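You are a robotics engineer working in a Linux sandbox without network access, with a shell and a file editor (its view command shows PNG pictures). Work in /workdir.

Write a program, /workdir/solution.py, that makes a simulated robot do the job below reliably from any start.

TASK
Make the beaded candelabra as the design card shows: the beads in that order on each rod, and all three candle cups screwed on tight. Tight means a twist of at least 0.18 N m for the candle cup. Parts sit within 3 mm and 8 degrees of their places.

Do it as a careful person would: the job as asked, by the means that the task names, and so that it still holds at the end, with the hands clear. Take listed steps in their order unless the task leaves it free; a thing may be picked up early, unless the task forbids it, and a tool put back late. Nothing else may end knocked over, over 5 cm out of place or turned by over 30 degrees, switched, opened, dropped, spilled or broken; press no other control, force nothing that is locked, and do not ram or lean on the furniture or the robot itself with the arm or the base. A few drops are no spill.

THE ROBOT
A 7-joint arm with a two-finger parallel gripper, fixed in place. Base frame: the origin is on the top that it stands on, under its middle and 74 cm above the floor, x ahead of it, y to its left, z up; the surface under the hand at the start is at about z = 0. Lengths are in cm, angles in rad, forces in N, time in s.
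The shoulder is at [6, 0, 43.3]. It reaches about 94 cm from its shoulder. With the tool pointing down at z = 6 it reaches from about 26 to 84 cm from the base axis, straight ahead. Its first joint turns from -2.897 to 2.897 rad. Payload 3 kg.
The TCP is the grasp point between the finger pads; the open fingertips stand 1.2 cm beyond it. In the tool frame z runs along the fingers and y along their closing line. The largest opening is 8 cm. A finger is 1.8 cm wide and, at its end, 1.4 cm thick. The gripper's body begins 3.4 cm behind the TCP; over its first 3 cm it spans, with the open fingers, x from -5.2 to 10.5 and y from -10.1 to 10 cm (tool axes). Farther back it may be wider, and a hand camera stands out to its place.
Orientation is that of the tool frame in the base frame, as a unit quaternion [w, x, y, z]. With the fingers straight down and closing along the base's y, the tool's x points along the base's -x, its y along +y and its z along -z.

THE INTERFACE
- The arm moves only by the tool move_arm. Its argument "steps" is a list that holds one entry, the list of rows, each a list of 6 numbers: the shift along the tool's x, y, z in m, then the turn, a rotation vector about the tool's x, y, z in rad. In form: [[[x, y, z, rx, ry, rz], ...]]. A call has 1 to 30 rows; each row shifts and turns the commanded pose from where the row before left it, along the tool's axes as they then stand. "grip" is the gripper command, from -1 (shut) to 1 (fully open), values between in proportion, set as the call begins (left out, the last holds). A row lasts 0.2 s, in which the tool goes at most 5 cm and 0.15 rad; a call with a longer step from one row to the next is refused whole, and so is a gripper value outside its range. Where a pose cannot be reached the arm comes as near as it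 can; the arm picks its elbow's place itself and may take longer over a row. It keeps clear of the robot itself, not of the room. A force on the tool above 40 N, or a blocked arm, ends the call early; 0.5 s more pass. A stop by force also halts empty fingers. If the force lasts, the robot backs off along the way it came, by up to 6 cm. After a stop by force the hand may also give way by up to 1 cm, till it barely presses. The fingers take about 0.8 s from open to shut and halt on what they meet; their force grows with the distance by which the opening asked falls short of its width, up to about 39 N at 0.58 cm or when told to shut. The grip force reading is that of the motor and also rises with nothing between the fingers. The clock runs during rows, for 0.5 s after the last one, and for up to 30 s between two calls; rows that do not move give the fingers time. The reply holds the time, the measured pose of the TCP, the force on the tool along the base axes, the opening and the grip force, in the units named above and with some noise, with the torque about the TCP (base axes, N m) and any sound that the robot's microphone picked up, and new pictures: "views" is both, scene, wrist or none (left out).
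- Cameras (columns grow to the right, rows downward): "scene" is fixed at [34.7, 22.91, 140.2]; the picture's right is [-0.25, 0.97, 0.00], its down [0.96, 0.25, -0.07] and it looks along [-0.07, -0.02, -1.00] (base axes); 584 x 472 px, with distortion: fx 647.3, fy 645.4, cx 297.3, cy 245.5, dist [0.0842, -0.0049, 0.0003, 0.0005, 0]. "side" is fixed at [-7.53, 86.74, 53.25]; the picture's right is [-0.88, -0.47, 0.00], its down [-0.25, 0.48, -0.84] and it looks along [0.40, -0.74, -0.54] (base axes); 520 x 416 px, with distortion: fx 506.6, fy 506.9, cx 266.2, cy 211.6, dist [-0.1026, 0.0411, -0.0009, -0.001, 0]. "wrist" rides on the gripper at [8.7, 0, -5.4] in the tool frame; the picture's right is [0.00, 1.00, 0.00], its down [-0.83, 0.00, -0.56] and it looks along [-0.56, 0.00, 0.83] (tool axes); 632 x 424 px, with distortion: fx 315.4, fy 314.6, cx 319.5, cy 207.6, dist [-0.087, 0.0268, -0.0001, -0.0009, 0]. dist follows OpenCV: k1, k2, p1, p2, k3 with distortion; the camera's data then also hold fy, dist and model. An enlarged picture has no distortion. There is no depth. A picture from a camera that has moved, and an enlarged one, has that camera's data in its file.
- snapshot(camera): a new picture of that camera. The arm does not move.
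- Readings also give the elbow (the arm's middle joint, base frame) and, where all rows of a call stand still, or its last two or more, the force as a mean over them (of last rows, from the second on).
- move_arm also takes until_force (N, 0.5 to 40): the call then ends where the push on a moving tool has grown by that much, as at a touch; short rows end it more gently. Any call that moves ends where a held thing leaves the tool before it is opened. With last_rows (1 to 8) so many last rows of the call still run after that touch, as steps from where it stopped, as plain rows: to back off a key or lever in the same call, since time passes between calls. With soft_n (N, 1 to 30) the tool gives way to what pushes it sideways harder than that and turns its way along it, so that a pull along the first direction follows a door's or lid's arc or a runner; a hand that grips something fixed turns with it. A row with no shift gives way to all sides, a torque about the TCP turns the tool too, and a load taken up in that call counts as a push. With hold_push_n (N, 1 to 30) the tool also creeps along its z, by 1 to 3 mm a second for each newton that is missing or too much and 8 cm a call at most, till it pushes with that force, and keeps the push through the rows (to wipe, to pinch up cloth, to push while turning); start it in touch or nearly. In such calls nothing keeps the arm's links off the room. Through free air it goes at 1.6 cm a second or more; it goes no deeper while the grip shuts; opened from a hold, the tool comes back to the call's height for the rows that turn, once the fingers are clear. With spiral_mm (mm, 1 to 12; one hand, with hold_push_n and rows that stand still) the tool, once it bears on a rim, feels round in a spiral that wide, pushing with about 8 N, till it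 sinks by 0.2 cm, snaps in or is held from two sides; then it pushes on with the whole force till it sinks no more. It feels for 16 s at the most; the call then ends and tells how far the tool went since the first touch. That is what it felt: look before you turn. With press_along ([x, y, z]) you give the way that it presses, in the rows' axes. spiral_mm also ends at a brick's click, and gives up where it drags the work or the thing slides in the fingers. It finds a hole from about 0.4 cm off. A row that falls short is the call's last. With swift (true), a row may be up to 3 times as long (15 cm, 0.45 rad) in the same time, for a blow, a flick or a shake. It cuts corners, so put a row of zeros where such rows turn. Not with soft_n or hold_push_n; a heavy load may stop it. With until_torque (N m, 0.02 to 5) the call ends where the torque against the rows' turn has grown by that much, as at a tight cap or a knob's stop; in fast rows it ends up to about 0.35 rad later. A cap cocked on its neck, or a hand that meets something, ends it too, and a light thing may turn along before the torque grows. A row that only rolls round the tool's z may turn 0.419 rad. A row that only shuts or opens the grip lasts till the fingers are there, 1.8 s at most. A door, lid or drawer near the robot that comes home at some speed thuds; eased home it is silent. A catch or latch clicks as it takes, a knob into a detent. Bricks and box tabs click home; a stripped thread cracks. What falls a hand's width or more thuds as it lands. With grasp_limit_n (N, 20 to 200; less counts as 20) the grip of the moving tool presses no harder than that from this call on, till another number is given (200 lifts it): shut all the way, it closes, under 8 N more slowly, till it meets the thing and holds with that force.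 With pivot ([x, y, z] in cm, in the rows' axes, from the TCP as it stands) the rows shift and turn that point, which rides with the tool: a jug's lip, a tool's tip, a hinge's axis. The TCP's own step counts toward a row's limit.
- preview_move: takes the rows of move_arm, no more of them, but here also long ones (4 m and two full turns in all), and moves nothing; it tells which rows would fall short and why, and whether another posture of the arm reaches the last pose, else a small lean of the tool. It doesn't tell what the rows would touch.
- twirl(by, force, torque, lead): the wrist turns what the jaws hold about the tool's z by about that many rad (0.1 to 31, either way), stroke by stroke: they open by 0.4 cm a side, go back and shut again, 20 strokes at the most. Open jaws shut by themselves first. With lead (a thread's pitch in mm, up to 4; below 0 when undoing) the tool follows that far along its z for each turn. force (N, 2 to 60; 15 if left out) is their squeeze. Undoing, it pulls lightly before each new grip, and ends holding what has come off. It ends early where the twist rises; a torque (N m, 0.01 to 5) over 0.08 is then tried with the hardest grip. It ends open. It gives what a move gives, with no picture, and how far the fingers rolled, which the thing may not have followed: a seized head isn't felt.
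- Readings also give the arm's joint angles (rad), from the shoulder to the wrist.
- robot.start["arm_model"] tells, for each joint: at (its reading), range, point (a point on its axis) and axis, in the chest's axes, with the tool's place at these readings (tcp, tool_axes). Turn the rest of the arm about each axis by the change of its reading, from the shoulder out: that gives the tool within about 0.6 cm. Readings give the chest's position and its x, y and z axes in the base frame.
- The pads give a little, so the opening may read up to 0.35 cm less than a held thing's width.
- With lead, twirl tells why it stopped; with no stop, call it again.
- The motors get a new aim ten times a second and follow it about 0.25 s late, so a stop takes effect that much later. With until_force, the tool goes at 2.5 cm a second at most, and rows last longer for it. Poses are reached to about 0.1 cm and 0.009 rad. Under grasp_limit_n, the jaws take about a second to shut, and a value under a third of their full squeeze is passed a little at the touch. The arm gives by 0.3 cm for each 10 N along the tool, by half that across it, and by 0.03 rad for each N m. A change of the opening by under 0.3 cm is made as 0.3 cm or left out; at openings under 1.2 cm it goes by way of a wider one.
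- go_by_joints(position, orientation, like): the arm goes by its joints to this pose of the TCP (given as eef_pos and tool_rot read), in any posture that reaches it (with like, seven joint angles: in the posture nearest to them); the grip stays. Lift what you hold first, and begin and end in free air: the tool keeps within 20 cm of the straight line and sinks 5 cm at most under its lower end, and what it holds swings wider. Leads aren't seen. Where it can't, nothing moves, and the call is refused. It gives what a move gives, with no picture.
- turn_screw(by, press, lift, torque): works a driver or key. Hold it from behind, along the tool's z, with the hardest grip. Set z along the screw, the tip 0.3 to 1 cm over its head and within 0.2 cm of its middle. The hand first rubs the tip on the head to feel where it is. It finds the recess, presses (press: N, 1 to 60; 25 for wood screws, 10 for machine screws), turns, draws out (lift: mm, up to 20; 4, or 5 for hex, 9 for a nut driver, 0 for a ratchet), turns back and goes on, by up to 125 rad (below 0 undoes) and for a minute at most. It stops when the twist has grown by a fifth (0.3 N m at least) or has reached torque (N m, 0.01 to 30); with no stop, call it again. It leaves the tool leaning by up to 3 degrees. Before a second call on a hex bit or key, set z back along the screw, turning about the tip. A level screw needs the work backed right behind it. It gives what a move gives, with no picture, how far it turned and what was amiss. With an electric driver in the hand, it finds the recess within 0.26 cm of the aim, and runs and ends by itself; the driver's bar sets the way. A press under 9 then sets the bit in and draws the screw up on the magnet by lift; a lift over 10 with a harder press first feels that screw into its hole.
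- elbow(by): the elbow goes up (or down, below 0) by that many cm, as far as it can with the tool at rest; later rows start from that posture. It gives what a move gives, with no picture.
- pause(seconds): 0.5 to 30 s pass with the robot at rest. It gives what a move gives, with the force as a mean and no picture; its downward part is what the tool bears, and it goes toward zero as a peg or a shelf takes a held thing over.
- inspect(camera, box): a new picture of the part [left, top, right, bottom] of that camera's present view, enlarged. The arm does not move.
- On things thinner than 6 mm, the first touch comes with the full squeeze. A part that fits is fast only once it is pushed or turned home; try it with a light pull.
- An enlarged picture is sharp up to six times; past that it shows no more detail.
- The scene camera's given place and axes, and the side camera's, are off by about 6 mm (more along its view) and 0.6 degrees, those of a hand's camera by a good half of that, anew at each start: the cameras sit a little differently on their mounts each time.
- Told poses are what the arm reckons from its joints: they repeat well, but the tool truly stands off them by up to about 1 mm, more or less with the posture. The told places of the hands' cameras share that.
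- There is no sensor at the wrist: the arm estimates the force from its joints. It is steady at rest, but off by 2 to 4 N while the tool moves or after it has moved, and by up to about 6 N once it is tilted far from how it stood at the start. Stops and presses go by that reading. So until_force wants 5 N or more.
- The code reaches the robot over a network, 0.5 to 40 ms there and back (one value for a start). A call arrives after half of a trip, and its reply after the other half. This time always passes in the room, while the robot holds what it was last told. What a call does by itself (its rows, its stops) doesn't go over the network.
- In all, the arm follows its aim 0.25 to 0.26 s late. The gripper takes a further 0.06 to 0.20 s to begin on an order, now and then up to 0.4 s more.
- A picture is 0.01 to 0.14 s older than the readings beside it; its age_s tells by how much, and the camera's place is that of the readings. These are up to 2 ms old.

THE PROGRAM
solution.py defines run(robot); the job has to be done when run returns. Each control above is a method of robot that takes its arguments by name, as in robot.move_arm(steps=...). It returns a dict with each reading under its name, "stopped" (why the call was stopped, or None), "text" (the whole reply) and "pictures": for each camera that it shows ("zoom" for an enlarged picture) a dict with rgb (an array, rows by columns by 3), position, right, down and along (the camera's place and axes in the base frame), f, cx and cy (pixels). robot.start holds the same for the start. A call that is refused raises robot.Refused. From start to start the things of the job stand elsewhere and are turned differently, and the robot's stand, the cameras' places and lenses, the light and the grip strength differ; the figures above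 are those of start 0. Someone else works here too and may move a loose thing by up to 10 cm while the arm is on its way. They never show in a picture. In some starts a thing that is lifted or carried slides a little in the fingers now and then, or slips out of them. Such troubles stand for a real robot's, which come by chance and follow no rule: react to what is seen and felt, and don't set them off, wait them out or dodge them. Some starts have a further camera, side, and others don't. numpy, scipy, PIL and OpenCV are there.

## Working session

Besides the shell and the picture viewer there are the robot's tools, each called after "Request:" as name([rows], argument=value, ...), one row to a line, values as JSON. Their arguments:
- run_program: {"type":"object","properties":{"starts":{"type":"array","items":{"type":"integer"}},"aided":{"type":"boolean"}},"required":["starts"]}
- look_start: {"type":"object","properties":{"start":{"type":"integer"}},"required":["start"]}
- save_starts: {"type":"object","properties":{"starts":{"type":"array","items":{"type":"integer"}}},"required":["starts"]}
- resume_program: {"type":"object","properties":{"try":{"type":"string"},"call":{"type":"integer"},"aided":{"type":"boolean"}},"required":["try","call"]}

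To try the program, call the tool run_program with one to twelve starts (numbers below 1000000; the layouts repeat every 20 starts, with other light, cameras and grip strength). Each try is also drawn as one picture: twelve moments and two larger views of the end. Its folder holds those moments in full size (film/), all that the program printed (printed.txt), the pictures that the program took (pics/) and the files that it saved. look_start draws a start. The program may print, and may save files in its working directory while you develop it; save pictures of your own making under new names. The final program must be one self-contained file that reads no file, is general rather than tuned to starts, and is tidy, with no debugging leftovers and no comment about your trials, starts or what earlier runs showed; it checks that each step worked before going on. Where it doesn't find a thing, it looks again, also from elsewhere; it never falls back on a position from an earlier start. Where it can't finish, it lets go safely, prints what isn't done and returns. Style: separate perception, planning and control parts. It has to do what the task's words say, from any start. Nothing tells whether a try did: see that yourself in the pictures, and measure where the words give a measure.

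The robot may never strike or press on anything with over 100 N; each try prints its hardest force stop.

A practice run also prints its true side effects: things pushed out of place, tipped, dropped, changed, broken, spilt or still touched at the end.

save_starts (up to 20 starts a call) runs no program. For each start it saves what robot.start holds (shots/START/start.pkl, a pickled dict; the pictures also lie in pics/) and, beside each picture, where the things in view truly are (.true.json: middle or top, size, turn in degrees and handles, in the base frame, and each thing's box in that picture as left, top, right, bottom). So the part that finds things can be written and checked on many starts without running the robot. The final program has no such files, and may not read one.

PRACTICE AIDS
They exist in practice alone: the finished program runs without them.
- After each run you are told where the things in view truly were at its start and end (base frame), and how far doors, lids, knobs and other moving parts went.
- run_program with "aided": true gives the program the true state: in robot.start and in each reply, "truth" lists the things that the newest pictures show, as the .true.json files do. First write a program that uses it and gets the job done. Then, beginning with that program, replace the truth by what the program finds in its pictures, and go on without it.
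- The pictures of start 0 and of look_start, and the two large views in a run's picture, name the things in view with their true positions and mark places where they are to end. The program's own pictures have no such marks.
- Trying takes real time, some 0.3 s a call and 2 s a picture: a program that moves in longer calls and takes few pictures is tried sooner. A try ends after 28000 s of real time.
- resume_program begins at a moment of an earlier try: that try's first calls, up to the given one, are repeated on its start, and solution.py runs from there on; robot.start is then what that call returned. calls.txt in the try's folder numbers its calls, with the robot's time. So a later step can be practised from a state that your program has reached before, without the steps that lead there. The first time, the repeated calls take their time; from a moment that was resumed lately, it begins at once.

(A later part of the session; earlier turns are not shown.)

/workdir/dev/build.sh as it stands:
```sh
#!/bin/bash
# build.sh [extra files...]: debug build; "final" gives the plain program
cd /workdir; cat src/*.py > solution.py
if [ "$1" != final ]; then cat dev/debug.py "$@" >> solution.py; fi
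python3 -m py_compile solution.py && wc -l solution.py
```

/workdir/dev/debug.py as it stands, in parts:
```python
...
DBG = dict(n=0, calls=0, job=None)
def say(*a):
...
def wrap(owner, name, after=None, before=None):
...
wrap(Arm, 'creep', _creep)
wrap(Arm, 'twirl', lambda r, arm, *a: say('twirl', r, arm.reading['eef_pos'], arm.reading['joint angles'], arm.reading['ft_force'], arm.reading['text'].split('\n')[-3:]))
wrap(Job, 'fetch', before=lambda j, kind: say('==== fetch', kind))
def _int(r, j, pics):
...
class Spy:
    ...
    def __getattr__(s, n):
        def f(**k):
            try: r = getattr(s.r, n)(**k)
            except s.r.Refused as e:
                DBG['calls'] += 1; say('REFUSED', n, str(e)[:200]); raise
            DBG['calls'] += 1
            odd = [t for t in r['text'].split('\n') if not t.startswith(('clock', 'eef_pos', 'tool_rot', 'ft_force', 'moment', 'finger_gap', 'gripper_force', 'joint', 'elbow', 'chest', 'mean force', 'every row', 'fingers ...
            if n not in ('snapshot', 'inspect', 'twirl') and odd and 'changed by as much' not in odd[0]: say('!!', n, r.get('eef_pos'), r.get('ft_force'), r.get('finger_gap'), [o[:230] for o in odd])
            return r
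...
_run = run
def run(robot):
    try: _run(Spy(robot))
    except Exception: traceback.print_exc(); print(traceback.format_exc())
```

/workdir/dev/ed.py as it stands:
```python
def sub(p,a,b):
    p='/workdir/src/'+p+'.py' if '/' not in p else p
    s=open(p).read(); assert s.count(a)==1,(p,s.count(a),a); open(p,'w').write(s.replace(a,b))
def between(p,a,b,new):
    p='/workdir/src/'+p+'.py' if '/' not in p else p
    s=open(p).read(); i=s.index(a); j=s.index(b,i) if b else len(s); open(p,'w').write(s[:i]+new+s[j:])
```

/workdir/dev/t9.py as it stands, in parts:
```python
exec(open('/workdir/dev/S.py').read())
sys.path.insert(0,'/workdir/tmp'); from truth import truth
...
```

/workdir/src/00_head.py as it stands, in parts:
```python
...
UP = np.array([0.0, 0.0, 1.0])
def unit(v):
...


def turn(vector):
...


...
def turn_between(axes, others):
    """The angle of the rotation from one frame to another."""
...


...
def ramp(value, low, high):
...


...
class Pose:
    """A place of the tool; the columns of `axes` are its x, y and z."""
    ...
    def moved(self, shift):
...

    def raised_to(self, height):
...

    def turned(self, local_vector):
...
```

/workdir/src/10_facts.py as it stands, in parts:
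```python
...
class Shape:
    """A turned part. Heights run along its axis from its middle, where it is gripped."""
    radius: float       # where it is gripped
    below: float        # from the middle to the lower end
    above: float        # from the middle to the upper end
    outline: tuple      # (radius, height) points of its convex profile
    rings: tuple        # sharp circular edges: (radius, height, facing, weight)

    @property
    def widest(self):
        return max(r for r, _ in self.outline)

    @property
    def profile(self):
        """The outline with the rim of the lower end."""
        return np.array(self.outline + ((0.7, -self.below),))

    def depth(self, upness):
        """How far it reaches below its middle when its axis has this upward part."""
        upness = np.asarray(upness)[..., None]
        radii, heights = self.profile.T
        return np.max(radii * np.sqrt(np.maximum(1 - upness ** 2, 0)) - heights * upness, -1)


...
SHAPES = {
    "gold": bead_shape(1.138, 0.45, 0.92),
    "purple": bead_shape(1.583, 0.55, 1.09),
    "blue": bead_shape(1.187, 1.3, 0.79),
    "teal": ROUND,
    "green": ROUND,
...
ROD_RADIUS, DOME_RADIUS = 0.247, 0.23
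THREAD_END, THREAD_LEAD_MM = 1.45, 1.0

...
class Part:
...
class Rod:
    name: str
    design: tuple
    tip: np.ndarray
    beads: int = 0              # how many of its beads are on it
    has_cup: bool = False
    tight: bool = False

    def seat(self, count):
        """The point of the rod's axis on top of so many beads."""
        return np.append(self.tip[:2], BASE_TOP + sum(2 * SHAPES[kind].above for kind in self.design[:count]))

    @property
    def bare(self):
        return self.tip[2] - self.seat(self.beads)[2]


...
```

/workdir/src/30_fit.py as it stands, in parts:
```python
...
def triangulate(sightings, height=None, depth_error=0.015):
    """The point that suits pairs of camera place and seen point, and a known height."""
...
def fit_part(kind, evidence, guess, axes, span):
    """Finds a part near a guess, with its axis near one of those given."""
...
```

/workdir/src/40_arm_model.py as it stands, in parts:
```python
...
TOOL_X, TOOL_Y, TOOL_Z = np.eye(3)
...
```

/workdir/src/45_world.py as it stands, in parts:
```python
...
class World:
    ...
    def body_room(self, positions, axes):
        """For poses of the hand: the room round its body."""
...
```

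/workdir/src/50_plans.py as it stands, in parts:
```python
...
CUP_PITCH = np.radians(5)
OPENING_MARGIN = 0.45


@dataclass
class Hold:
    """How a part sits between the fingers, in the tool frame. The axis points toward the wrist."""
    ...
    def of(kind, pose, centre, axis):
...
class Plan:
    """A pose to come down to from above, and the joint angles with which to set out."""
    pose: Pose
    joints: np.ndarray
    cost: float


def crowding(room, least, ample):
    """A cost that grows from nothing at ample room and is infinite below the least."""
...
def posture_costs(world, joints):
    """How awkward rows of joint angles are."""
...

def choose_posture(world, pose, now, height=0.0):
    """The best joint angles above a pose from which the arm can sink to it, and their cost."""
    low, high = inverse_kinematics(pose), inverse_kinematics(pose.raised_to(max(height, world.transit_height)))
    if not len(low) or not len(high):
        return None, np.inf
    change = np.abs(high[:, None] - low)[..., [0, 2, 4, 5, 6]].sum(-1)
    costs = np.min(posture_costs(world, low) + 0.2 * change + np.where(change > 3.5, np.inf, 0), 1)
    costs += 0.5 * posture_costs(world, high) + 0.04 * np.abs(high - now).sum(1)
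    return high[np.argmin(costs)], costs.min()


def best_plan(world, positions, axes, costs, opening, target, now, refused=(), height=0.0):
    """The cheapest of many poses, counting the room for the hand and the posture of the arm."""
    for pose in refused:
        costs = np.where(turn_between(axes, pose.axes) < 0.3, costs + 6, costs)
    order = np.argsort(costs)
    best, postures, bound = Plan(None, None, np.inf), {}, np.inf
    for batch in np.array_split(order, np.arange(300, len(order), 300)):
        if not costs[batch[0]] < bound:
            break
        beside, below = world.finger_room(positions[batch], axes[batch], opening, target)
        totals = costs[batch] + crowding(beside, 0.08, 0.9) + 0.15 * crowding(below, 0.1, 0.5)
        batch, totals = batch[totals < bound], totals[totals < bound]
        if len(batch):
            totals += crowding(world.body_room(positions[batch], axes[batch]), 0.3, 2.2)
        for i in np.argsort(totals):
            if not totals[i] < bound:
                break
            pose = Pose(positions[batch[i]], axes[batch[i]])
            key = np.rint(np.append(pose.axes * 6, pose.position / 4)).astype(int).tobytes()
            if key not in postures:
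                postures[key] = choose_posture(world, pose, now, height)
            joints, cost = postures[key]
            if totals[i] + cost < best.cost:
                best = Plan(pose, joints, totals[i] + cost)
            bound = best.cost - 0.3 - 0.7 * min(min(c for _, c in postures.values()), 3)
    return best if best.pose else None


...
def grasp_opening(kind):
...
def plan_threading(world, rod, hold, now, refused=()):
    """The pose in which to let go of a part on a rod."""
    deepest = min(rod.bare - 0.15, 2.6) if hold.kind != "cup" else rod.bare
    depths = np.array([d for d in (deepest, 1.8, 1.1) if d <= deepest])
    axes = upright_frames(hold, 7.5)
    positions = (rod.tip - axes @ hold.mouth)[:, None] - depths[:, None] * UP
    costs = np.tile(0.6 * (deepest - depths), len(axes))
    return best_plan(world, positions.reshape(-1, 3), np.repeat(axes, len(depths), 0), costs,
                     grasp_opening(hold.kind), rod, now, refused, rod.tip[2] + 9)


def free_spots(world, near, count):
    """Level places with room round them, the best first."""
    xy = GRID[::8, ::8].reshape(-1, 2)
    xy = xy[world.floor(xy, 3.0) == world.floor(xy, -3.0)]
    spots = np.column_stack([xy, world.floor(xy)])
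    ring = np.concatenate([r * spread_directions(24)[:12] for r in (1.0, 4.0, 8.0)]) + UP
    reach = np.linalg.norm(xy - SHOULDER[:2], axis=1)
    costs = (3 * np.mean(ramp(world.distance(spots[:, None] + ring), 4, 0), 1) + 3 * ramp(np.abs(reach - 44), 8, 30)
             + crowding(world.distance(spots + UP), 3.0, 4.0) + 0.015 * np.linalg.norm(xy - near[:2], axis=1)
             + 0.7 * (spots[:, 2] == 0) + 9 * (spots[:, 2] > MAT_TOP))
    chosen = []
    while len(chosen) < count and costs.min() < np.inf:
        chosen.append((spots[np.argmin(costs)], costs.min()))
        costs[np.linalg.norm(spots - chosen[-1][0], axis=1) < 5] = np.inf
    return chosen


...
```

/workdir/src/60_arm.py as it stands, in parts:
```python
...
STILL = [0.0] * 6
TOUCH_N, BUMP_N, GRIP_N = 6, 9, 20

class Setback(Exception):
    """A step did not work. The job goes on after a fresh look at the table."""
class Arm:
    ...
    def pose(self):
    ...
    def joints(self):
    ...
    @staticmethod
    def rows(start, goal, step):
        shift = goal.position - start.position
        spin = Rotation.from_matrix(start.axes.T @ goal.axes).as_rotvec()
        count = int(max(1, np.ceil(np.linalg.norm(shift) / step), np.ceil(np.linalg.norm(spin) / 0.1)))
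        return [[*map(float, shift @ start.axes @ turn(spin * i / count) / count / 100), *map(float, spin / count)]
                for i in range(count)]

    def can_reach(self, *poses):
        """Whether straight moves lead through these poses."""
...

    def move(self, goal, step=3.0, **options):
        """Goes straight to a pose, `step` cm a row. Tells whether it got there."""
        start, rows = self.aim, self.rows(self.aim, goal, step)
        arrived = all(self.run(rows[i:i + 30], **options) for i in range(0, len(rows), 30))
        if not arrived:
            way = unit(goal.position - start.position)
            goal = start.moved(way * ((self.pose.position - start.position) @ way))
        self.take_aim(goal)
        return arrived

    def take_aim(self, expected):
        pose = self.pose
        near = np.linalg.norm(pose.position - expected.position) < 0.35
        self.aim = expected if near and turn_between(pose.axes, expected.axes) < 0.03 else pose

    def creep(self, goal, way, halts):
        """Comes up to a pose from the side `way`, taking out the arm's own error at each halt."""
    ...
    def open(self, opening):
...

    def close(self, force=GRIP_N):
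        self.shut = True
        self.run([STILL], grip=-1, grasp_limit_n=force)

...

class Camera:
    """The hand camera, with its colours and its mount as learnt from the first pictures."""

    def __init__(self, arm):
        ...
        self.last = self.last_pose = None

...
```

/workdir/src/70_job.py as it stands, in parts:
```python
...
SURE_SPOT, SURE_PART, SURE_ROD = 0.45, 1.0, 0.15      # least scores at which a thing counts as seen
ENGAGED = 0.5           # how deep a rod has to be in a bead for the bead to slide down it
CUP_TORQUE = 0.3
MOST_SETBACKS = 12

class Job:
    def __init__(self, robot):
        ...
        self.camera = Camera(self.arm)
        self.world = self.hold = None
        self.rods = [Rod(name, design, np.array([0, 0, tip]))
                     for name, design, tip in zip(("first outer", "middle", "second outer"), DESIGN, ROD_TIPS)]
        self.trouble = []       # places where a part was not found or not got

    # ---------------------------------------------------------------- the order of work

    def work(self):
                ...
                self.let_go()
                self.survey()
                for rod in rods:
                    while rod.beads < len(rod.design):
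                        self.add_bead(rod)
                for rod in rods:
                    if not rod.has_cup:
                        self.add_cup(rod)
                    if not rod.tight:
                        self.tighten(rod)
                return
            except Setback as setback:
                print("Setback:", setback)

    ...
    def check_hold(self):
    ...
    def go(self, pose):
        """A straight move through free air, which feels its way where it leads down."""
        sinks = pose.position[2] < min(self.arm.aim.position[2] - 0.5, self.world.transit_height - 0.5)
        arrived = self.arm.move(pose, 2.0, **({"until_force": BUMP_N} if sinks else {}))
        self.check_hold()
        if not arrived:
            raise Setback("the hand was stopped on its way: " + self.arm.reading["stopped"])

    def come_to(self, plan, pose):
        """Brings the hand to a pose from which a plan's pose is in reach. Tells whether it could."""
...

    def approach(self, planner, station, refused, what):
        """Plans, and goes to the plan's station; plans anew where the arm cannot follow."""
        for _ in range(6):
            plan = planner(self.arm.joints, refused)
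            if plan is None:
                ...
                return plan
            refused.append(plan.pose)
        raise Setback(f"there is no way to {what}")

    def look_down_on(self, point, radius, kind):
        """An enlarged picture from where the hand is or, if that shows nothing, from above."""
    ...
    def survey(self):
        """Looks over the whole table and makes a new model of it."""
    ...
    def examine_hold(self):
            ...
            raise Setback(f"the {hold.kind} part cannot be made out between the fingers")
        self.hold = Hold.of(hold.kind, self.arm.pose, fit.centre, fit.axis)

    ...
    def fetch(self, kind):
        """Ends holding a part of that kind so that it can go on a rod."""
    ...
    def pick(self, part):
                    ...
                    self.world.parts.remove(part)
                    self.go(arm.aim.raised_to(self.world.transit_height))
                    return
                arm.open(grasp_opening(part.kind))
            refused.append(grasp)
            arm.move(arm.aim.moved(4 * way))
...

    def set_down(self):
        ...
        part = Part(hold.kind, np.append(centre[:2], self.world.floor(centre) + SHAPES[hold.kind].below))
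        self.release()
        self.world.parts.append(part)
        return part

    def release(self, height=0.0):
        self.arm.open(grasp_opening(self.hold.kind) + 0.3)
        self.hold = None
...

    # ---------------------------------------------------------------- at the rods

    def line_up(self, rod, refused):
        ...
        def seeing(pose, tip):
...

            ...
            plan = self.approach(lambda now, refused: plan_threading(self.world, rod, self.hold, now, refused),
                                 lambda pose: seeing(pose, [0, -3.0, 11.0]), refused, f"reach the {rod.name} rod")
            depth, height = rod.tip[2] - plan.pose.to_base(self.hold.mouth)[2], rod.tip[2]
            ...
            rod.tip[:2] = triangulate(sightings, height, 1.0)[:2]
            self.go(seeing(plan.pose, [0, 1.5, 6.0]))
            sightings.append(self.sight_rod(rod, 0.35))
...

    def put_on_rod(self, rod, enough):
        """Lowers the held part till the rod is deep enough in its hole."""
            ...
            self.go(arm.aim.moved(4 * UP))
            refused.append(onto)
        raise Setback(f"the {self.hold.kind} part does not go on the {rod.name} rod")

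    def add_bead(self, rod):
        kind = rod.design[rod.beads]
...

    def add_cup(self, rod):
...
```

Request:
resume_program(try="015_start5", call=1118)

```text
start 5: the program ran to its end; ended at 1400 s after 52 calls; force stops 0; side effects: none; picture: runs/018_start5/film.png
truly, at the start (base frame, cm): candelabra base middle [34.5, 14.1, 7.5], turned -114.0 degrees; spacer bead middle [31.5, 42.0, 1.3], turned -84.0 degrees; round bead middle [26.5, 43.6, 2.1], turned 130.0 degrees; barrel bead middle [35.0, 48.0, 2.1], turned -137.0 degrees; spacer bead middle [32.1, 34.3, 1.3], turned 76.0 degrees; spacer bead middle [26.7, -16.9, 1.3], turned 94.0 degrees; round bead middle [29.8, -22.2, 2.1], turned -118.0 degrees; barrel bead middle [25.9, -6.6, 2.1], turned 174.0 degrees; spacer bead middle [41.6, -9.3, 1.3], turned 169.0 degrees; spacer bead middle [41.3, -21.6, 1.3], turned 119.0 degrees; round bead middle [18.0, 50.3, 1.3], turned -139.0 degrees; disc bead middle [25.8, -11.5, 1.4], turned 22.0 degrees; barrel bead middle [39.5, 33.2, 2.1], turned -121.0 degrees; disc bead middle [33.8, -11.9, 1.4], turned -29.0 degrees; round bead middle [27.7, 35.5, 2.1], turned -79.0 degrees; spacer bead middle [33.4, -2.1, 0.5], turned 63.0 degrees
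truly, at the end (base frame, cm): candelabra base middle [34.5, 14.0, 7.5], turned -114.0 degrees; spacer bead middle [38.0, 21.8, 9.0], turned -87.0 degrees; round bead middle [31.1, 6.3, 4.8], turned -126.0 degrees; barrel bead middle [34.5, 14.0, 8.4], turned 80.0 degrees; spacer bead middle [31.0, 6.3, 9.1], turned 171.0 degrees; spacer bead middle [34.4, 14.1, 13.7], turned 164.0 degrees; round bead middle [38.0, 21.9, 4.7], turned 174.0 degrees; barrel bead middle [37.9, 21.8, 7.3], turned 65.0 degrees; spacer bead middle [37.9, 21.8, 3.1], turned -140.0 degrees; spacer bead middle [34.5, 14.0, 3.0], turned -145.0 degrees; round bead middle [34.4, 14.0, 12.0], turned -180.0 degrees; disc bead middle [34.5, 14.0, 10.2], turned -15.0 degrees; barrel bead middle [31.0, 6.3, 7.3], turned 31.0 degrees; disc bead middle [34.5, 14.0, 6.5], turned -16.0 degrees; round bead middle [34.5, 14.0, 4.7], turned -58.0 degrees; spacer bead middle [31.0, 6.3, 3.1], turned 79.0 degrees
undone t1295.9 [ 0.19 -0.21 -0.02] roll -0.60 Mz -0.11 2.52 19.6 None None  []
twirl t1304.7 [ 0.17 -0.08 -0.01] roll 0.55 Mz -0.18 3.88 0.0 1.1 2  []
twirl t1313.4 [ 0.21 -0.11 -0.05] roll 0.54 Mz -0.1 3.91 0.0 1.1 2  []
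twirl t1322.1 [ 0.18 -0.1  -0.06] roll 0.55 Mz -0.12 3.91 0.1 1.1 2  []
twirl t1330.5 [ 0.23 -0.1  -0.07] roll 0.55 Mz -0.19 3.94 0.1 1.1 2  []
twirl t1343.8 [ 0.2  -0.12 -0.07] roll -0.20 Mz -0.16 3.84 0.0 0.209 2 the twist at the wrist rose to the torque asked for []
twirl t1353.3 [ 0.18 -0.11 -0.08] roll 0.55 Mz -0.09 3.91 0.0 1.1 2  []
twirl t1363.2 [ 0.2  -0.13 -0.12] roll 0.54 Mz -0.12 3.91 0.1 1.1 2  []
twirl t1373.9 [ 0.17 -0.07 -0.11] roll 0.56 Mz -0.21 3.91 0.1 1.1 2  []
twirl t1384.0 [ 0.16 -0.07 -0.11] roll 0.54 Mz -0.13 3.91 0.1 1.1 2  []
open t1384.7 [ 0.16 -0.09 -0.12] roll 0.30 Mz -0.18 3.91 0.1 None None  []
shut t1385.8 [ 0.16 -0.08 -0.13] roll 0.31 Mz -0.12 2.41 40.9 None None  []
-0.51 -0.48 -0.40 -0.43 -0.40 -0.34 -0.28 -0.30 -0.33 -0.28 -0.26 -0.30 -0.34 -0.31 -0.19 -0.18 -0.15 
open t1398.9 [ 0.17 -0.11 -0.13] roll -0.20 Mz -0.04 3.6 0.0 None None  []
```

```bash
cd /workdir && python3 - <<'E'
import sys; sys.path.insert(0,'/workdir/dev')
from ed import *
# ---- facts
sub('10_facts','THREAD_END, THREAD_LEAD_MM = 1.45, 1.0','THREAD_END, THREAD_PITCH, CUP_TRAVEL = 1.45, 0.1, 0.4')
between('10_facts','    has_cup: bool = False','    def seat','''    has_cup: bool = False
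    turned: float = 0.0         # how far its cup has been screwed on
    seated: bool = False
    tight: bool = False

''')
sub('10_facts','''    @property
    def bare(self):
        return self.tip[2] - self.seat(self.beads)[2]
''','''    @property
    def bare(self):
        return self.tip[2] - self.seat(self.beads)[2]

    @property
    def top_part(self):
        """The next bead where it belongs or, when all are on, the cup where it is by now."""
        kind = (self.design + ("cup",))[self.beads]
        proud = max(CUP_TRAVEL - self.turned * THREAD_PITCH / (2 * np.pi), 0) if kind == "cup" else 0
        return Part(kind, self.seat(self.beads) + (SHAPES[kind].below + proud) * UP)
''')
# ---- perception: prior along the ray
sub('30_fit','''    @property
    def centre(self):
        return triangulate(self.sightings)
''','''    @property
    def centre(self):
        return triangulate(self.sightings)

    def centre_near(self, expected):
        """The middle, with its distance from the camera taken from an expected place if the picture agrees."""
        origin, point = self.sightings[-1]
        sight = unit(point - origin)
        further = (expected - point) @ sight
        agrees = abs(further) < 0.4 and np.linalg.norm(expected - point - further * sight) < 0.2
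        return point + 0.75 * further * sight * agrees
''')
# ---- planning
sub('50_plans','OPENING_MARGIN = 0.45\n','''OPENING_MARGIN = 0.45
HALF_STROKE = 0.55                      # how far the hand rolls either way while it screws a cup on
ROD_VIEWS = np.array([[0, -3.0, 7.5], [0, 1.5, 5.5]])       # where the camera sights a tip, in the tool frame
''')
sub('50_plans','''    pose: Pose
    joints: np.ndarray
    cost: float
''','''    pose: Pose
    joints: np.ndarray = None
    cost: float = 0.0
''')
sub('50_plans','def choose_posture(world, pose, now, height=0.0):','def choose_posture(world, pose, now, refused, height):')
sub('50_plans','''    costs += 0.5 * posture_costs(world, high) + 0.04 * np.abs(high - now).sum(1)
''','''    costs += 0.5 * posture_costs(world, high) + 0.04 * np.abs(high - now).sum(1)
    for plan in refused:
        if plan.joints is not None:
            costs += 1.5 * ramp(np.abs(high - plan.joints)[:, :5].max(1), 1.0, 0.3)
''')
sub('50_plans','''    for pose in refused:
        costs = np.where(turn_between(axes, pose.axes) < 0.3, costs + 6, costs)
''','''    for plan in refused:
        costs = costs + (turn_between(axes, plan.pose.axes) < 0.3) * (6 if plan.joints is None else 0.7)
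''')
sub('50_plans','choose_posture(world, pose, now, height)','choose_posture(world, pose, now, refused, height)')
between('50_plans','    return best_plan(world, positions.reshape(-1, 3), np.repeat(axes, len(depths), 0), costs,','def free_spots','''    for tip in ROD_VIEWS:
        costs += np.repeat(crowding(world.body_room(rod.tip - axes @ tip, axes), 0.3, 1.5), len(depths))
    positions, axes = positions.reshape(-1, 3), np.repeat(axes, len(depths), 0)
    for roll in (-1.1, 1.1) if hold.kind == "cup" else ():
        costs += crowding(world.body_room(positions, axes @ turn(roll * HALF_STROKE * TOOL_Z)), 0.3, 2.2) / 2
    return best_plan(world, positions, axes, costs, grasp_opening(hold.kind), rod, now, refused,
                     rod.tip[2] + ROD_VIEWS[0, 2])


def plan_turning(world, rod, now, refused=()):
    """The pose about which the hand rolls to screw a cup on."""
    return plan_threading(world, rod, Hold("cup", 0.75 * TOOL_Z, -TOOL_Z), now, refused)


''')
# ---- arm
sub('60_arm','TOUCH_N, BUMP_N, GRIP_N = 6, 9, 20','TOUCH_N, BUMP_N, STRAIN_N = 6, 9, 14\nLIGHT_GRIP_N, HARD_GRIP_N = 20, 200')
sub('60_arm','def rows(start, goal, step):','def rows(start, goal, step, angle=0.1):')
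sub('60_arm','np.ceil(np.linalg.norm(spin) / 0.1)','np.ceil(np.linalg.norm(spin) / angle)')
between('60_arm','    def move(self, goal','    def take_aim','''    def move(self, goal, step=3.0, angle=0.1, **options):
        """Goes straight to a pose, by `step` cm and `angle` rad a row. Tells whether it got there."""
        start, rows = self.aim, self.rows(self.aim, goal, step, angle)
        arrived = all(self.run(rows[i:i + 30], **options) for i in range(0, len(rows), 30))
        if not arrived:
            way = unit(goal.position - start.position)
            on_line = start.moved(way * ((self.pose.position - start.position) @ way))
            goal = on_line if "row's line" in self.reading["stopped"] else self.pose
        self.take_aim(goal)
        return arrived

''')
between('60_arm','    def close(self','class Camera','''    def close(self, force=LIGHT_GRIP_N):
        self.shut = True
        self.run([STILL], grip=-1, grasp_limit_n=force)

    def screw(self, angle, speed, torque=None):
        """Rolls along the thread. Returns how far it got, and whether the twist rose by the torque."""
        start = self.aim
        goal = start.turned(angle * TOOL_Z).moved(-angle * THREAD_PITCH / (2 * np.pi) * UP)
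        if self.move(goal, angle=speed, until_force=STRAIN_N, **({"until_torque": torque} if torque else {})):
            return angle, False
        if "torque" not in self.reading["stopped"]:
            raise Setback("the hand was stopped while it turned a cup: " + self.reading["stopped"])
        return turn_between(start.axes, self.aim.axes), True


''')
# ---- job
between('70_job','CUP_TORQUE = 0.3','class Job','''SEAT_TORQUE, TIGHT_TORQUE = 0.2, 0.3
FULL_TURN = 2 * np.pi * CUP_TRAVEL / THREAD_PITCH
MOST_SETBACKS = 20


''')
sub('70_job','''        self.trouble = []       # places where a part was not found or not got
''','''        self.trouble = []       # places where a part was not found or not got
        self.unchecked = None   # a rod that may have got a part which has not been seen on it
''')
sub('70_job','''                self.survey()
                for rod in rods:
                    while rod.beads < len(rod.design):
                        self.add_bead(rod)
                for rod in rods:
                    if not rod.has_cup:
                        self.add_cup(rod)
                    if not rod.tight:
''','''                self.survey()
                if self.unchecked:
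                    self.count_top_part(self.unchecked)
                    self.unchecked = None
                for rod in rods:
                    while rod.beads < len(rod.design):
                        self.add_part(rod)
                for rod in rods:
                    if not rod.has_cup:
                        self.add_part(rod)
                    if not rod.tight:
''')
between('70_job','''        """A straight move through free air''','        self.check_hold()\n        if not arrived:','''        """A straight move through free air, which feels its way where it is low."""
        low = min(pose.position[2], self.arm.aim.position[2]) < self.world.transit_height - 0.5
        arrived = self.arm.move(pose, 2.0, **({"until_force": BUMP_N} if low else {}))
''')
sub('70_job','''            refused.append(plan.pose)
''','''            refused.append(plan)
''')
sub('70_job','for _ in range(6):\n            plan = planner','for _ in range(10):\n            plan = planner')
sub('70_job','refused.append(grasp)','refused.append(Plan(grasp))')
sub('70_job','refused.append(onto)','refused.append(Plan(onto))')
sub('70_job','Hold.of(hold.kind, self.arm.pose, fit.centre, fit.axis)','Hold.of(hold.kind, self.arm.pose, fit.centre_near(centre), fit.axis)')
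sub('70_job','seeing(pose, [0, -3.0, 11.0])','seeing(pose, ROD_VIEWS[0])')
sub('70_job','seeing(plan.pose, [0, 1.5, 6.0])','seeing(plan.pose, ROD_VIEWS[1])')
sub('70_job','''                    self.go(arm.aim.raised_to(self.world.transit_height))
''','''                    self.lift()
''')
sub('70_job','''    def come_to(self''','''    def lift(self, height=0.0):
        """Goes straight up to the height of transit, feeling its way at first."""
        self.go(self.arm.aim.moved(2.5 * UP))
        self.arm.move(self.arm.aim.raised_to(max(height, self.world.transit_height)))
        self.check_hold()

    def come_to(self''')
between('70_job','''        self.hold = None
        self.arm.move(self.arm.aim.moved(2 * UP), 1.0)''','    # ---------------------------------------------------------------- at the rods','''        self.hold = None
        self.lift(height)

''')
between('70_job','    def add_bead','def run(robot)','''    def see_top_part(self, rod):
        """The rod's next bead, or its cup, if it is seen upright in its place."""
        part = rod.top_part
        fit = fit_part(part.kind, [self.look_down_on(part.centre, SHAPES[part.kind].widest + 0.8, part.kind)],
                       part.centre, UP[None], 0.5)
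        if fit.score > SURE_PART and abs(fit.centre[2] - part.centre[2]) < 0.7:
            return Part(part.kind, triangulate(fit.sightings, part.centre[2]), fit.score, fit.axis)
        return None

    def count_top_part(self, rod):
        part = self.see_top_part(rod)
        if part and part.kind == "cup":
            rod.has_cup = True
        elif part:
            rod.beads += 1
        return bool(part)

    def add_part(self, rod):
        """Threads the rod's next bead or, after the last, starts its cup on the thread."""
        kind = rod.top_part.kind
        self.fetch(kind)
        self.unchecked = rod
        self.put_on_rod(rod, ENGAGED if kind != "cup" else 0.3)
        if kind == "cup":
            self.hold, self.unchecked, rod.has_cup = None, None, True
            rod.turned += self.arm.screw(HALF_STROKE, 0.1)[0]
        self.release(kind, rod.tip[2] + 6)
        if kind != "cup" and not self.count_top_part(rod):
            raise Setback(f"the {kind} bead is not to be seen on the {rod.name} rod")
        self.unchecked = None

    # ---------------------------------------------------------------- screwing the cups on

    def reach_cup(self, rod):
        """Lowers the open fingers round the rod's cup. Returns the pose about which they roll."""
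        arm, refused = self.arm, []
        arm.open(grasp_opening("cup") + 0.3)
        for _ in range(5):
            plan = self.approach(lambda now, refused: plan_turning(self.world, rod, now, refused),
                                 lambda pose: pose.moved(4 * UP), refused, f"reach the {rod.name} cup")
            cup = self.see_top_part(rod)
            if cup is None:
                rod.has_cup, rod.turned, rod.seated, self.unchecked = False, 0.0, False, rod
                raise Setback(f"the cup is not to be seen on the {rod.name} rod")
            rod.tip[:2] = cup.centre[:2]
            middle = Pose(np.append(cup.centre[:2], plan.pose.position[2]), plan.pose.axes)
            if arm.can_reach(middle, *self.stroke(middle)) and arm.creep(middle, UP, (2.5, 0.0)):
                return arm.aim
            refused.append(plan)
            self.lift()
        raise Setback(f"there is no room to turn the {rod.name} cup")

    @staticmethod
    def stroke(middle):
        return middle.turned(-HALF_STROKE * TOOL_Z), middle.turned(HALF_STROKE * TOOL_Z)

    def turn_cup(self, rod, middle):
        """One stroke, with a light grip till the cup meets the beads. Tells whether it hardly moved."""
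        arm, firm = self.arm, rod.seated
        if not arm.move(self.stroke(middle)[0], angle=0.25, until_force=BUMP_N):
            raise Setback("the hand was stopped while it rolled back")
        pull = -arm.pose.position
        arm.close(HARD_GRIP_N if firm else LIGHT_GRIP_N)
        pull += arm.pose.position
        if not arm.holding:
            raise Setback(f"the {rod.name} cup is not between the fingers")
        angle, halted = arm.screw(2 * HALF_STROKE, *((0.05, TIGHT_TORQUE) if firm else (0.15, SEAT_TORQUE)))
        if firm and halted:
            arm.screw(0.1, 0.05)        # takes up what the hand springs back after a stop
        rod.turned += angle
        rod.seated = firm or rod.turned > FULL_TURN + 2 or halted and rod.turned > FULL_TURN - 6
        pull += arm.pose.position
        arm.open(grasp_opening("cup"))
        middle.position[:2] += 0.6 * (pull - arm.pose.position)[:2]
        return firm and halted and angle < 0.3

    def tighten(self, rod):
        """Screws the cup down till two strokes in a row with the hardest grip meet the full torque at once."""
        arm, middle, stiff = self.arm, None, 0
        while stiff < 2:
            if rod.turned > 2 * FULL_TURN:
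                rod.turned, rod.seated = FULL_TURN / 2, False
                raise Setback(f"the {rod.name} cup turns without end")
            if middle is None:
                middle, posture = self.reach_cup(rod), arm.joints
            stiff = stiff + 1 if self.turn_cup(rod, middle) else 0
            if np.abs(arm.joints - posture)[:6].max() > 0.8 or not arm.can_reach(*self.stroke(middle)):
                middle = self.lift()
        rod.tight = True
        self.lift(rod.tip[2] + 7)


''')
sub('70_job','''    def release(self, height=0.0):
        self.arm.open(grasp_opening(self.hold.kind) + 0.3)''','''    def release(self, kind, height=0.0):
        self.arm.open(grasp_opening(kind) + 0.3)''')
sub('70_job','        self.release()\n','        self.release(hold.kind)\n')
sub('/workdir/dev/debug.py',"wrap(Arm, 'twirl', lambda r, arm, *a: say('twirl', r, arm.reading['eef_pos'], arm.reading['joint angles'], arm.reading['ft_force'], arm.reading['text'].split('\\n')[-3:]))",
"wrap(Job, 'turn_cup', lambda r, j, rod, m: say('stroke %.1f' % rod.turned, rod.seated, r, m.position, j.arm.joints.round(1), 'F', DBG.get('F')))\nwrap(Arm, 'screw', lambda r, arm, *a: DBG.update(F=(arm.reading['ft_force'], arm.reading['moment'][2], arm.reading['gripper_force'])))")
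sub('/workdir/dev/debug.py',"'changed by as much' not in odd[0]","'changed by as much' not in odd[0] and 'torque grew' not in odd[0]")
E
python3 - <<'E'
s=open('/workdir/dev/debug.py').read()
s=s.replace("""    except Exception: traceback.print_exc(); print(traceback.format_exc())""","""    except Exception: print(traceback.format_exc())
    print('\\n' * 60 + 'END')""")
open('/workdir/dev/debug.py','w').write(s)
E
cat > tmp/x_cup.py <<'E'

wrap(Job, '__init__', lambda r, j, robot: [setattr(rod, 'beads', len(rod.design)) for rod in j.rods])
E
cat > tmp/x_undo.py <<'E'

def _undo(r, j, rod):
    arm = j.arm; m = j.reach_cup(rod); arm.move(m.turned(0.3 * TOOL_Z)); z0 = arm.reading['moment'][2]; arm.close(200); out = []
    for k in range(24):
        arm.move(arm.aim.turned(-0.03 * TOOL_Z)); out.append('%.2f' % (z0 - arm.reading['moment'][2]))
    say('UNDO', *out); arm.open(3.8); j.lift(rod.tip[2] + 7)
wrap(Job, 'tighten', _undo)
E
dev/build.sh tmp/x_cup.py tmp/x_undo.py
```

```text
1798 solution.py
```

Request:
resume_program(try="012_start5", call=913)

```text
start 5: the program ran to its end; ended at 1855 s after 770 calls; force stops 0; side effects: none; picture: runs/019_start5/film.png
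truly, at the start (base frame, cm): candelabra base middle [34.5, 14.1, 7.5], turned -114.0 degrees; spacer bead middle [31.5, 42.0, 1.3], turned -84.0 degrees; round bead middle [26.5, 43.6, 2.1], turned 130.0 degrees; barrel bead middle [35.0, 48.0, 2.1], turned -137.0 degrees; spacer bead middle [32.1, 34.3, 1.3], turned 76.0 degrees; spacer bead middle [26.7, -16.9, 1.3], turned 94.0 degrees; round bead middle [29.8, -22.2, 2.1], turned -118.0 degrees; barrel bead middle [25.9, -6.6, 2.1], turned 174.0 degrees; spacer bead middle [41.6, -9.3, 1.3], turned 169.0 degrees; spacer bead middle [41.3, -21.6, 1.3], turned 119.0 degrees; round bead middle [18.0, 50.3, 1.3], turned -139.0 degrees; disc bead middle [25.8, -11.5, 1.4], turned 22.0 degrees; barrel bead middle [39.5, 33.2, 2.1], turned -121.0 degrees; disc bead middle [33.8, -11.9, 1.4], turned -29.0 degrees; round bead middle [27.7, 35.5, 2.1], turned -79.0 degrees; spacer bead middle [33.4, -2.1, 0.5], turned 63.0 degrees
truly, at the end (base frame, cm): candelabra base middle [34.7, 13.9, 7.5], turned -113.0 degrees; spacer bead middle [38.0, 21.8, 9.0], turned -85.0 degrees; round bead middle [31.3, 6.2, 4.7], turned -125.0 degrees; barrel bead middle [34.7, 13.9, 8.4], turned 81.0 degrees; spacer bead middle [31.3, 6.1, 9.0], turned 172.0 degrees; spacer bead middle [34.6, 13.9, 13.7], turned 165.0 degrees; round bead middle [38.0, 21.8, 4.7], turned 175.0 degrees; barrel bead middle [38.0, 21.7, 7.3], turned 66.0 degrees; spacer bead middle [38.0, 21.7, 3.1], turned -139.0 degrees; spacer bead middle [34.7, 13.9, 3.1], turned -145.0 degrees; round bead middle [34.6, 13.9, 12.0], turned -179.0 degrees; disc bead middle [34.7, 13.9, 10.2], turned -14.0 degrees; barrel bead middle [31.3, 6.1, 7.3], turned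 32.0 degrees; disc bead middle [34.7, 13.9, 6.5], turned -15.0 degrees; round bead middle [34.7, 13.9, 4.7], turned -58.0 degrees; spacer bead middle [31.3, 6.1, 3.0], turned 79.0 degrees
  0.2  1. ] F ([-1.0, 0.6, 2.5], -0.07, 18.7)
[657 1738s] stroke 13.7 False False [34.64 13.83 17.24] [ 0.4  0.   0.1  3.  -0.   0.1  1. ] F ([0.3, 0.2, 2.2], -0.21, 19.8)
[662 1744s] stroke 14.8 False False [34.66 13.81 17.24] [ 0.3  0.   0.1  3.  -0.   0.2  1. ] F ([-2.7, 0.6, 1.5], -0.18, 19.2)
[667 1750s] stroke 15.9 False False [34.63 13.81 17.24] [ 0.3  0.   0.1  3.  -0.   0.2  1. ] F ([-0.2, -2.7, 1.9], -0.16, 20.0)
[672 1756s] stroke 17.0 False False [34.67 13.8  17.24] [ 0.3  0.   0.1  3.  -0.   0.1  1. ] F ([4.3, -1.8, 1.3], -0.18, 19.4)
[677 1762s] stroke 18.1 False False [34.69 13.8  17.24] [ 0.3  0.   0.1  3.  -0.   0.2  1. ] F ([-0.9, -0.4, 3.6], -0.21, 17.6)
[682 1768s] stroke 19.2 False False [34.67 13.77 17.24] [ 0.3  0.   0.1  3.  -0.   0.2  1. ] F ([0.3, -0.8, 1.2], -0.2, 19.9)
[687 1774s] stroke 20.4 False False [34.65 13.8  17.24] [ 0.3  0.   0.1  3.  -0.   0.1  1. ] F ([-0.7, 4.3, 0.5], -0.19, 19.5)
[692 1780s] stroke 21.5 False False [34.64 13.8  17.24] [ 0.3  0.   0.1  3.  -0.   0.2  1. ] F ([-1.4, 0.4, 3.1], -0.14, 19.3)
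[697 1786s] stroke 22.6 False False [34.64 13.81 17.24] [ 0.3  0.   0.1  3.  -0.   0.2  1. ] F ([0.0, -1.8, 1.6], -0.18, 19.2)
[702 1792s] stroke 23.7 False False [34.65 13.8  17.24] [ 0.3  0.   0.1  3.  -0.   0.1  1. ] F ([1.7, -3.3, 1.4], -0.11, 19.0)
[707 1798s] stroke 24.8 False False [34.7  13.79 17.24] [ 0.3  0.   0.1  3.  -0.   0.2  1. ] F ([-1.5, -1.0, 0.8], -0.19, 19.2)
[712 1805s] stroke 25.9 False False [34.66 13.81 17.24] [ 0.3  0.   0.1  3.  -0.   0.2  1. ] F ([-3.5, -1.6, 1.3], -0.07, 19.1)
[717 1810s] stroke 25.9 True False [34.67 13.84 17.24] [ 0.2  0.   0.2  3.  -0.   0.2  0. ] F ([-1.9, -1.4, 2.6], -0.29, 19.1)
[723 1815s] stroke 26.2 True True [34.63 13.87 17.24] [ 0.3  0.   0.2  3.  -0.   0.2  0.3] F ([-2.3, 1.2, 3.4], 0.07, 41.1)
[729 1820s] stroke 26.2 True True [34.57 13.85 17.24] [ 0.2  0.   0.2  3.  -0.   0.2  0. ] F ([1.2, -2.4, 0.8], 0.03, 40.8)
[733 1824s] plan_threading [34.59 13.93 17.25] yaw -0 pitch 0 roll 0 cost 0.6 q [ 0.4 -0.2  0.   3.   0.   0.4  0.4] 0.0s
[737 1826s] d025 fit cup n1 c [34.75 13.9  16.36] d [ 0.16 -0.03 -0.14] ax [-0.02  0.    1.  ] sc 3.10/0.00 0.1s
[740 1831s] creep True left [-0.03 -0.04  0.  ] of 0.00 F [0.1, -1.6, 1.6] tilt 0.010
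[766 1850s] UNDO 0.08 0.13 0.19 0.16 0.15 0.14 0.17 0.17 0.04 0.19 0.21 0.07 0.13 0.01 0.01 -0.01 0.13 0.18 0.13 -0.01 0.11 -0.02 0.16 0.16
The candelabra is complete.




























































END
```

```bash
cd /workdir && sed -i "s/print('\\\\n' \* 60 + 'END')/print(' ' * 3000 + 'END')/" dev/debug.py; tail -2 dev/debug.py; grep -v '^$' runs/019_start5/printed.txt | grep -vE "stroke ([2-9]|1[0-9]|2[0-2])\.. False|plan_grasp|fit cup" | cut -c1-200 | head -70
```

```text
    except Exception: print(traceback.format_exc())
    print(' ' * 3000 + 'END')
[76 1052s] base [34.45 14.04] 65.9 sc 0.73 mount [-0.02 -0.31  0.42 -0.    0.    0.  ] cup(42,-16)0.95 cup(40,40)0.91 cup(40,48)0.87 11.7s
[76 1052s] ==== fetch cup
[92 1086s] creep True left [ 0.01 -0.03 -0.01] of 0.00 F [-0.1, 0.6, 1.0] tilt 0.005
[98 1091s] hold [-0.02  0.03  0.66] [ 0.01 -0.   -1.  ] was [-0.02  0.    0.59] [ 0. -0. -1.] gap 2.48
[98 1091s] plan_threading [30.99  6.25 12.46] yaw 60 pitch 1 roll -0 cost 1.7 q [-0.5  0.3  0.9  2.7  2.6 -0.4 -3.3] 0.0s
[101 1095s] REFUSED go_by_joints it found no way there; nothing moved
[101 1095s] plan_threading [30.95  6.31 12.46] yaw -112 pitch 1 roll -0 cost 1.8 q [ 1.   0.2 -0.9  2.7 -2.6 -0.4 -1.6] 0.0s
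[106 1101s] REFUSED go_by_joints it found no way there; nothing moved
[106 1101s] plan_threading [30.96  6.31 12.46] yaw -135 pitch 1 roll -0 cost 2.9 q [-1.8 -0.4  1.8  2.7 -2.2 -0.5 -1.7] 0.1s
[115 1111s] d005 rod [31.04  6.17 10.4 ] sc 0.49 free 
[118 1114s] d006 rod [31.03  6.22 10.4 ] sc 0.56 free [30.96  6.13 10.27]
[120 1115s] hold [-0.07  0.04  0.66] [ 0.01 -0.01 -1.  ] was [-0.02  0.03  0.66] [ 0.01 -0.   -1.  ] gap 2.48
[124 1121s] creep False left [-0.03  0.   -0.65] of -0.90 F [-1.6, -0.8, 2.1] tilt 0.004
[129 1127s] plan_threading [31.01  6.18 12.55] yaw 68 pitch 0 roll 0 cost 1.7 q [ 1.   0.2 -0.9  2.7 -2.6 -0.4  1.5] 0.0s
[141 1142s] creep True left [ 0.01 -0.07  0.08] of 0.00 F [0.9, 0.4, 2.8] tilt 0.004
[145 1148s] stroke 1.7 False False [31.04  6.15 12.53] [ 0.5  0.3 -0.5  2.8 -1.9 -0.2  1.2] F ([-5.7, 1.0, 4.6], -0.11, 20.5)
[245 1273s] stroke 23.3 False False [31.12  6.25 12.53] [ 0.5  0.3 -0.6  2.9 -1.6 -0.2  0.9] F ([-1.3, -1.1, 0.8], -0.23, 18.5)
[250 1279s] stroke 24.4 False False [31.09  6.25 12.53] [ 0.6  0.3 -0.6  2.8 -1.6 -0.2  1. ] F ([0.0, 0.5, 0.4], -0.3, 18.9)
[255 1287s] stroke 25.5 False False [31.07  6.23 12.53] [ 0.6  0.4 -0.6  2.8 -1.7 -0.2  1. ] F ([-1.2, -3.5, 0.2], -0.09, 20.0)
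[260 1292s] stroke 26.2 True False [31.11  6.24 12.53] [ 0.5  0.3 -0.5  2.8 -1.9 -0.2  0.7] F ([0.0, -1.9, 1.7], -0.34, 18.5)
[266 1298s] stroke 26.3 True True [31.07  6.26 12.53] [ 0.4  0.4 -0.5  2.7 -2.  -0.2  0.5] F ([-1.2, -0.3, 0.1], 0.04, 41.1)
[272 1306s] stroke 26.7 True False [31.05  6.26 12.53] [ 0.5  0.3 -0.5  2.8 -1.8 -0.2  0.6] F ([-0.1, 0.0, 1.7], 0.4, 40.9)
[278 1310s] stroke 26.8 True True [31.01  6.28 12.53] [ 0.5  0.4 -0.5  2.8 -2.  -0.2  0.4] F ([1.0, -1.4, 2.2], 0.27, 40.9)
[284 1315s] stroke 26.8 True True [31.08  6.29 12.53] [ 0.5  0.4 -0.5  2.8 -2.  -0.2  0.4] F ([-2.4, 1.7, 2.6], 0.31, 40.7)
[288 1319s] plan_threading [31.04  6.24 12.55] yaw 68 pitch 0 roll 0 cost 1.4 q [ 1.   0.2 -0.9  2.7 -2.6 -0.4  1.5] 0.0s
[295 1326s] creep True left [ 0.07 -0.05  0.08] of 0.00 F [-2.0, -0.2, 2.3] tilt 0.005
[321 1345s] UNDO 0.35 0.26 0.37 0.32 0.33 0.25 0.26 0.15 0.24 0.26 0.44 0.61 0.58 0.39 0.48 0.49 0.47 0.45 0.27 0.42 0.30 0.34 0.36 0.23
[324 1348s] ==== fetch cup
[341 1370s] creep True left [-0.01 -0.   -0.04] of 0.00 F [-0.7, -0.8, 3.1] tilt 0.003
[347 1376s] hold [-0.   -0.03  0.63] [ 0.01 -0.   -1.  ] was [-0.01  0.    0.56] [ 0. -0. -1.] gap 2.52
[347 1376s] plan_threading [37.95 21.78 12.43] yaw -120 pitch 0 roll -0 cost 1.0 q [-0.4  0.2  1.   2.8 -0.4  0.3 -3.3] 0.0s
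[356 1388s] d013 rod [37.98 21.59 10.4 ] sc 0.57 free 
[359 1392s] d014 rod [37.97 21.6  10.4 ] sc 0.55 free [37.96 21.58 10.37]
[361 1392s] hold [0.   0.06 0.67] [ 0.01 -0.   -1.  ] was [-0.   -0.03  0.63] [ 0.01 -0.   -1.  ] gap 2.52
[365 1399s] creep False left [-0.03  0.02 -0.71] of -0.90 F [-0.5, -0.2, -3.4] tilt 0.005
[370 1404s] plan_threading [37.97 21.59 12.55] yaw -120 pitch 0 roll 0 cost 0.8 q [-0.4  0.2  0.9  2.8 -0.4  0.3 -3.3] 0.0s
[379 1414s] creep True left [-0.02 -0.    0.07] of 0.00 F [0.0, -1.1, 2.0] tilt 0.004
[383 1420s] stroke 1.7 False False [37.94 21.7  12.56] [ 0.   0.4  0.4  2.7 -0.8  0.2 -2.4] F ([-3.2, -0.2, 1.7], -0.1, 20.5)
[483 1543s] stroke 23.7 False False [38.   21.69 12.56] [-0.1  0.4  0.5  2.7 -0.9  0.2 -2.4] F ([-1.9, 0.5, 2.0], -0.1, 20.2)
[488 1549s] stroke 24.8 False False [38.04 21.69 12.56] [-0.1  0.4  0.5  2.7 -0.9  0.2 -2.4] F ([-2.9, -1.0, 3.0], -0.29, 19.5)
[493 1556s] stroke 25.7 True False [38.04 21.69 12.56] [-0.1  0.4  0.5  2.6 -0.9  0.2 -2.5] F ([-2.4, 0.6, 3.4], -0.22, 20.7)
[499 1562s] stroke 25.9 True True [37.98 21.7  12.56] [-0.2  0.4  0.6  2.6 -1.   0.3 -3.1] F ([0.0, -2.0, 1.3], 0.24, 41.1)
[505 1568s] stroke 26.1 True True [37.98 21.7  12.56] [-0.2  0.4  0.6  2.6 -1.   0.3 -3.1] F ([-0.1, -0.9, 2.4], 0.3, 40.9)
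[509 1572s] plan_threading [38.02 21.72 12.55] yaw -120 pitch 0 roll 0 cost 0.8 q [-0.4  0.2  0.9  2.8 -0.4  0.3 -3.3] 0.0s
[516 1579s] creep True left [0.01 0.03 0.09] of 0.00 F [-1.4, -1.1, 1.6] tilt 0.009
[542 1598s] UNDO 0.27 0.37 0.37 0.36 0.36 0.24 0.22 0.26 0.21 0.22 0.14 0.18 0.11 0.18 0.08 0.11 0.13 0.03 0.01 0.06 0.06 0.12 0.13 0.04
[545 1602s] ==== fetch cup
[561 1622s] creep True left [-0.01 -0.09 -0.  ] of 0.00 F [-0.3, -2.0, 1.1] tilt 0.004
[567 1628s] hold [-0.02  0.02  0.68] [ 0.01  0.   -1.  ] was [-0.03  0.    0.6 ] [ 0. -0. -1.] gap 2.48
[567 1628s] plan_threading [34.44 14.01 17.18] yaw -0 pitch 0 roll 0 cost 0.8 q [ 0.5 -0.2  0.   3.   0.   0.4  0.4] 0.0s
[575 1636s] d021 rod [34.74 13.9  15.1 ] sc 0.50 free 
[578 1638s] d022 rod [34.74 13.88 15.1 ] sc 0.49 free [34.77 13.89 15.06]
[580 1639s] hold [-0.08  0.02  0.66] [ 0.01 -0.   -1.  ] was [-0.02  0.02  0.68] [ 0.01  0.   -1.  ] gap 2.48
[584 1645s] creep False left [-0.05 -0.   -0.67] of -0.90 F [-3.2, 0.2, 1.5] tilt 0.005
[589 1650s] plan_threading [34.75 13.89 17.25] yaw -0 pitch 0 roll 0 cost 0.5 q [ 0.4 -0.2  0.   3.   0.   0.4  0.4] 0.0s
[598 1659s] creep True left [0.06 0.02 0.03] of 0.00 F [-1.0, 0.6, 1.9] tilt 0.003
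[602 1666s] stroke 1.7 False False [34.65 13.89 17.24] [ 0.5  0.  -0.   3.   0.   0.2  1. ] F ([2.4, -5.0, 2.3], -0.19, 20.6)
[702 1792s] stroke 23.7 False False [34.65 13.8  17.24] [ 0.3  0.   0.1  3.  -0.   0.1  1. ] F ([1.7, -3.3, 1.4], -0.11, 19.0)
[707 1798s] stroke 24.8 False False [34.7  13.79 17.24] [ 0.3  0.   0.1  3.  -0.   0.2  1. ] F ([-1.5, -1.0, 0.8], -0.19, 19.2)
[712 1805s] stroke 25.9 False False [34.66 13.81 17.24] [ 0.3  0.   0.1  3.  -0.   0.2  1. ] F ([-3.5, -1.6, 1.3], -0.07, 19.1)
[717 1810s] stroke 25.9 True False [34.67 13.84 17.24] [ 0.2  0.   0.2  3.  -0.   0.2  0. ] F ([-1.9, -1.4, 2.6], -0.29, 19.1)
[723 1815s] stroke 26.2 True True [34.63 13.87 17.24] [ 0.3  0.   0.2  3.  -0.   0.2  0.3] F ([-2.3, 1.2, 3.4], 0.07, 41.1)
[729 1820s] stroke 26.2 True True [34.57 13.85 17.24] [ 0.2  0.   0.2  3.  -0.   0.2  0. ] F ([1.2, -2.4, 0.8], 0.03, 40.8)
[733 1824s] plan_threading [34.59 13.93 17.25] yaw -0 pitch 0 roll 0 cost 0.6 q [ 0.4 -0.2  0.   3.   0.   0.4  0.4] 0.0s
[740 1831s] creep True left [-0.03 -0.04  0.  ] of 0.00 F [0.1, -1.6, 1.6] tilt 0.010
[766 1850s] UNDO 0.08 0.13 0.19 0.16 0.15 0.14 0.17 0.17 0.04 0.19 0.21 0.07 0.13 0.01 0.01 -0.01 0.13 0.18 0.13 -0.01 0.11 -0.02 0.16 0.16
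The candelabra is complete.
END
```

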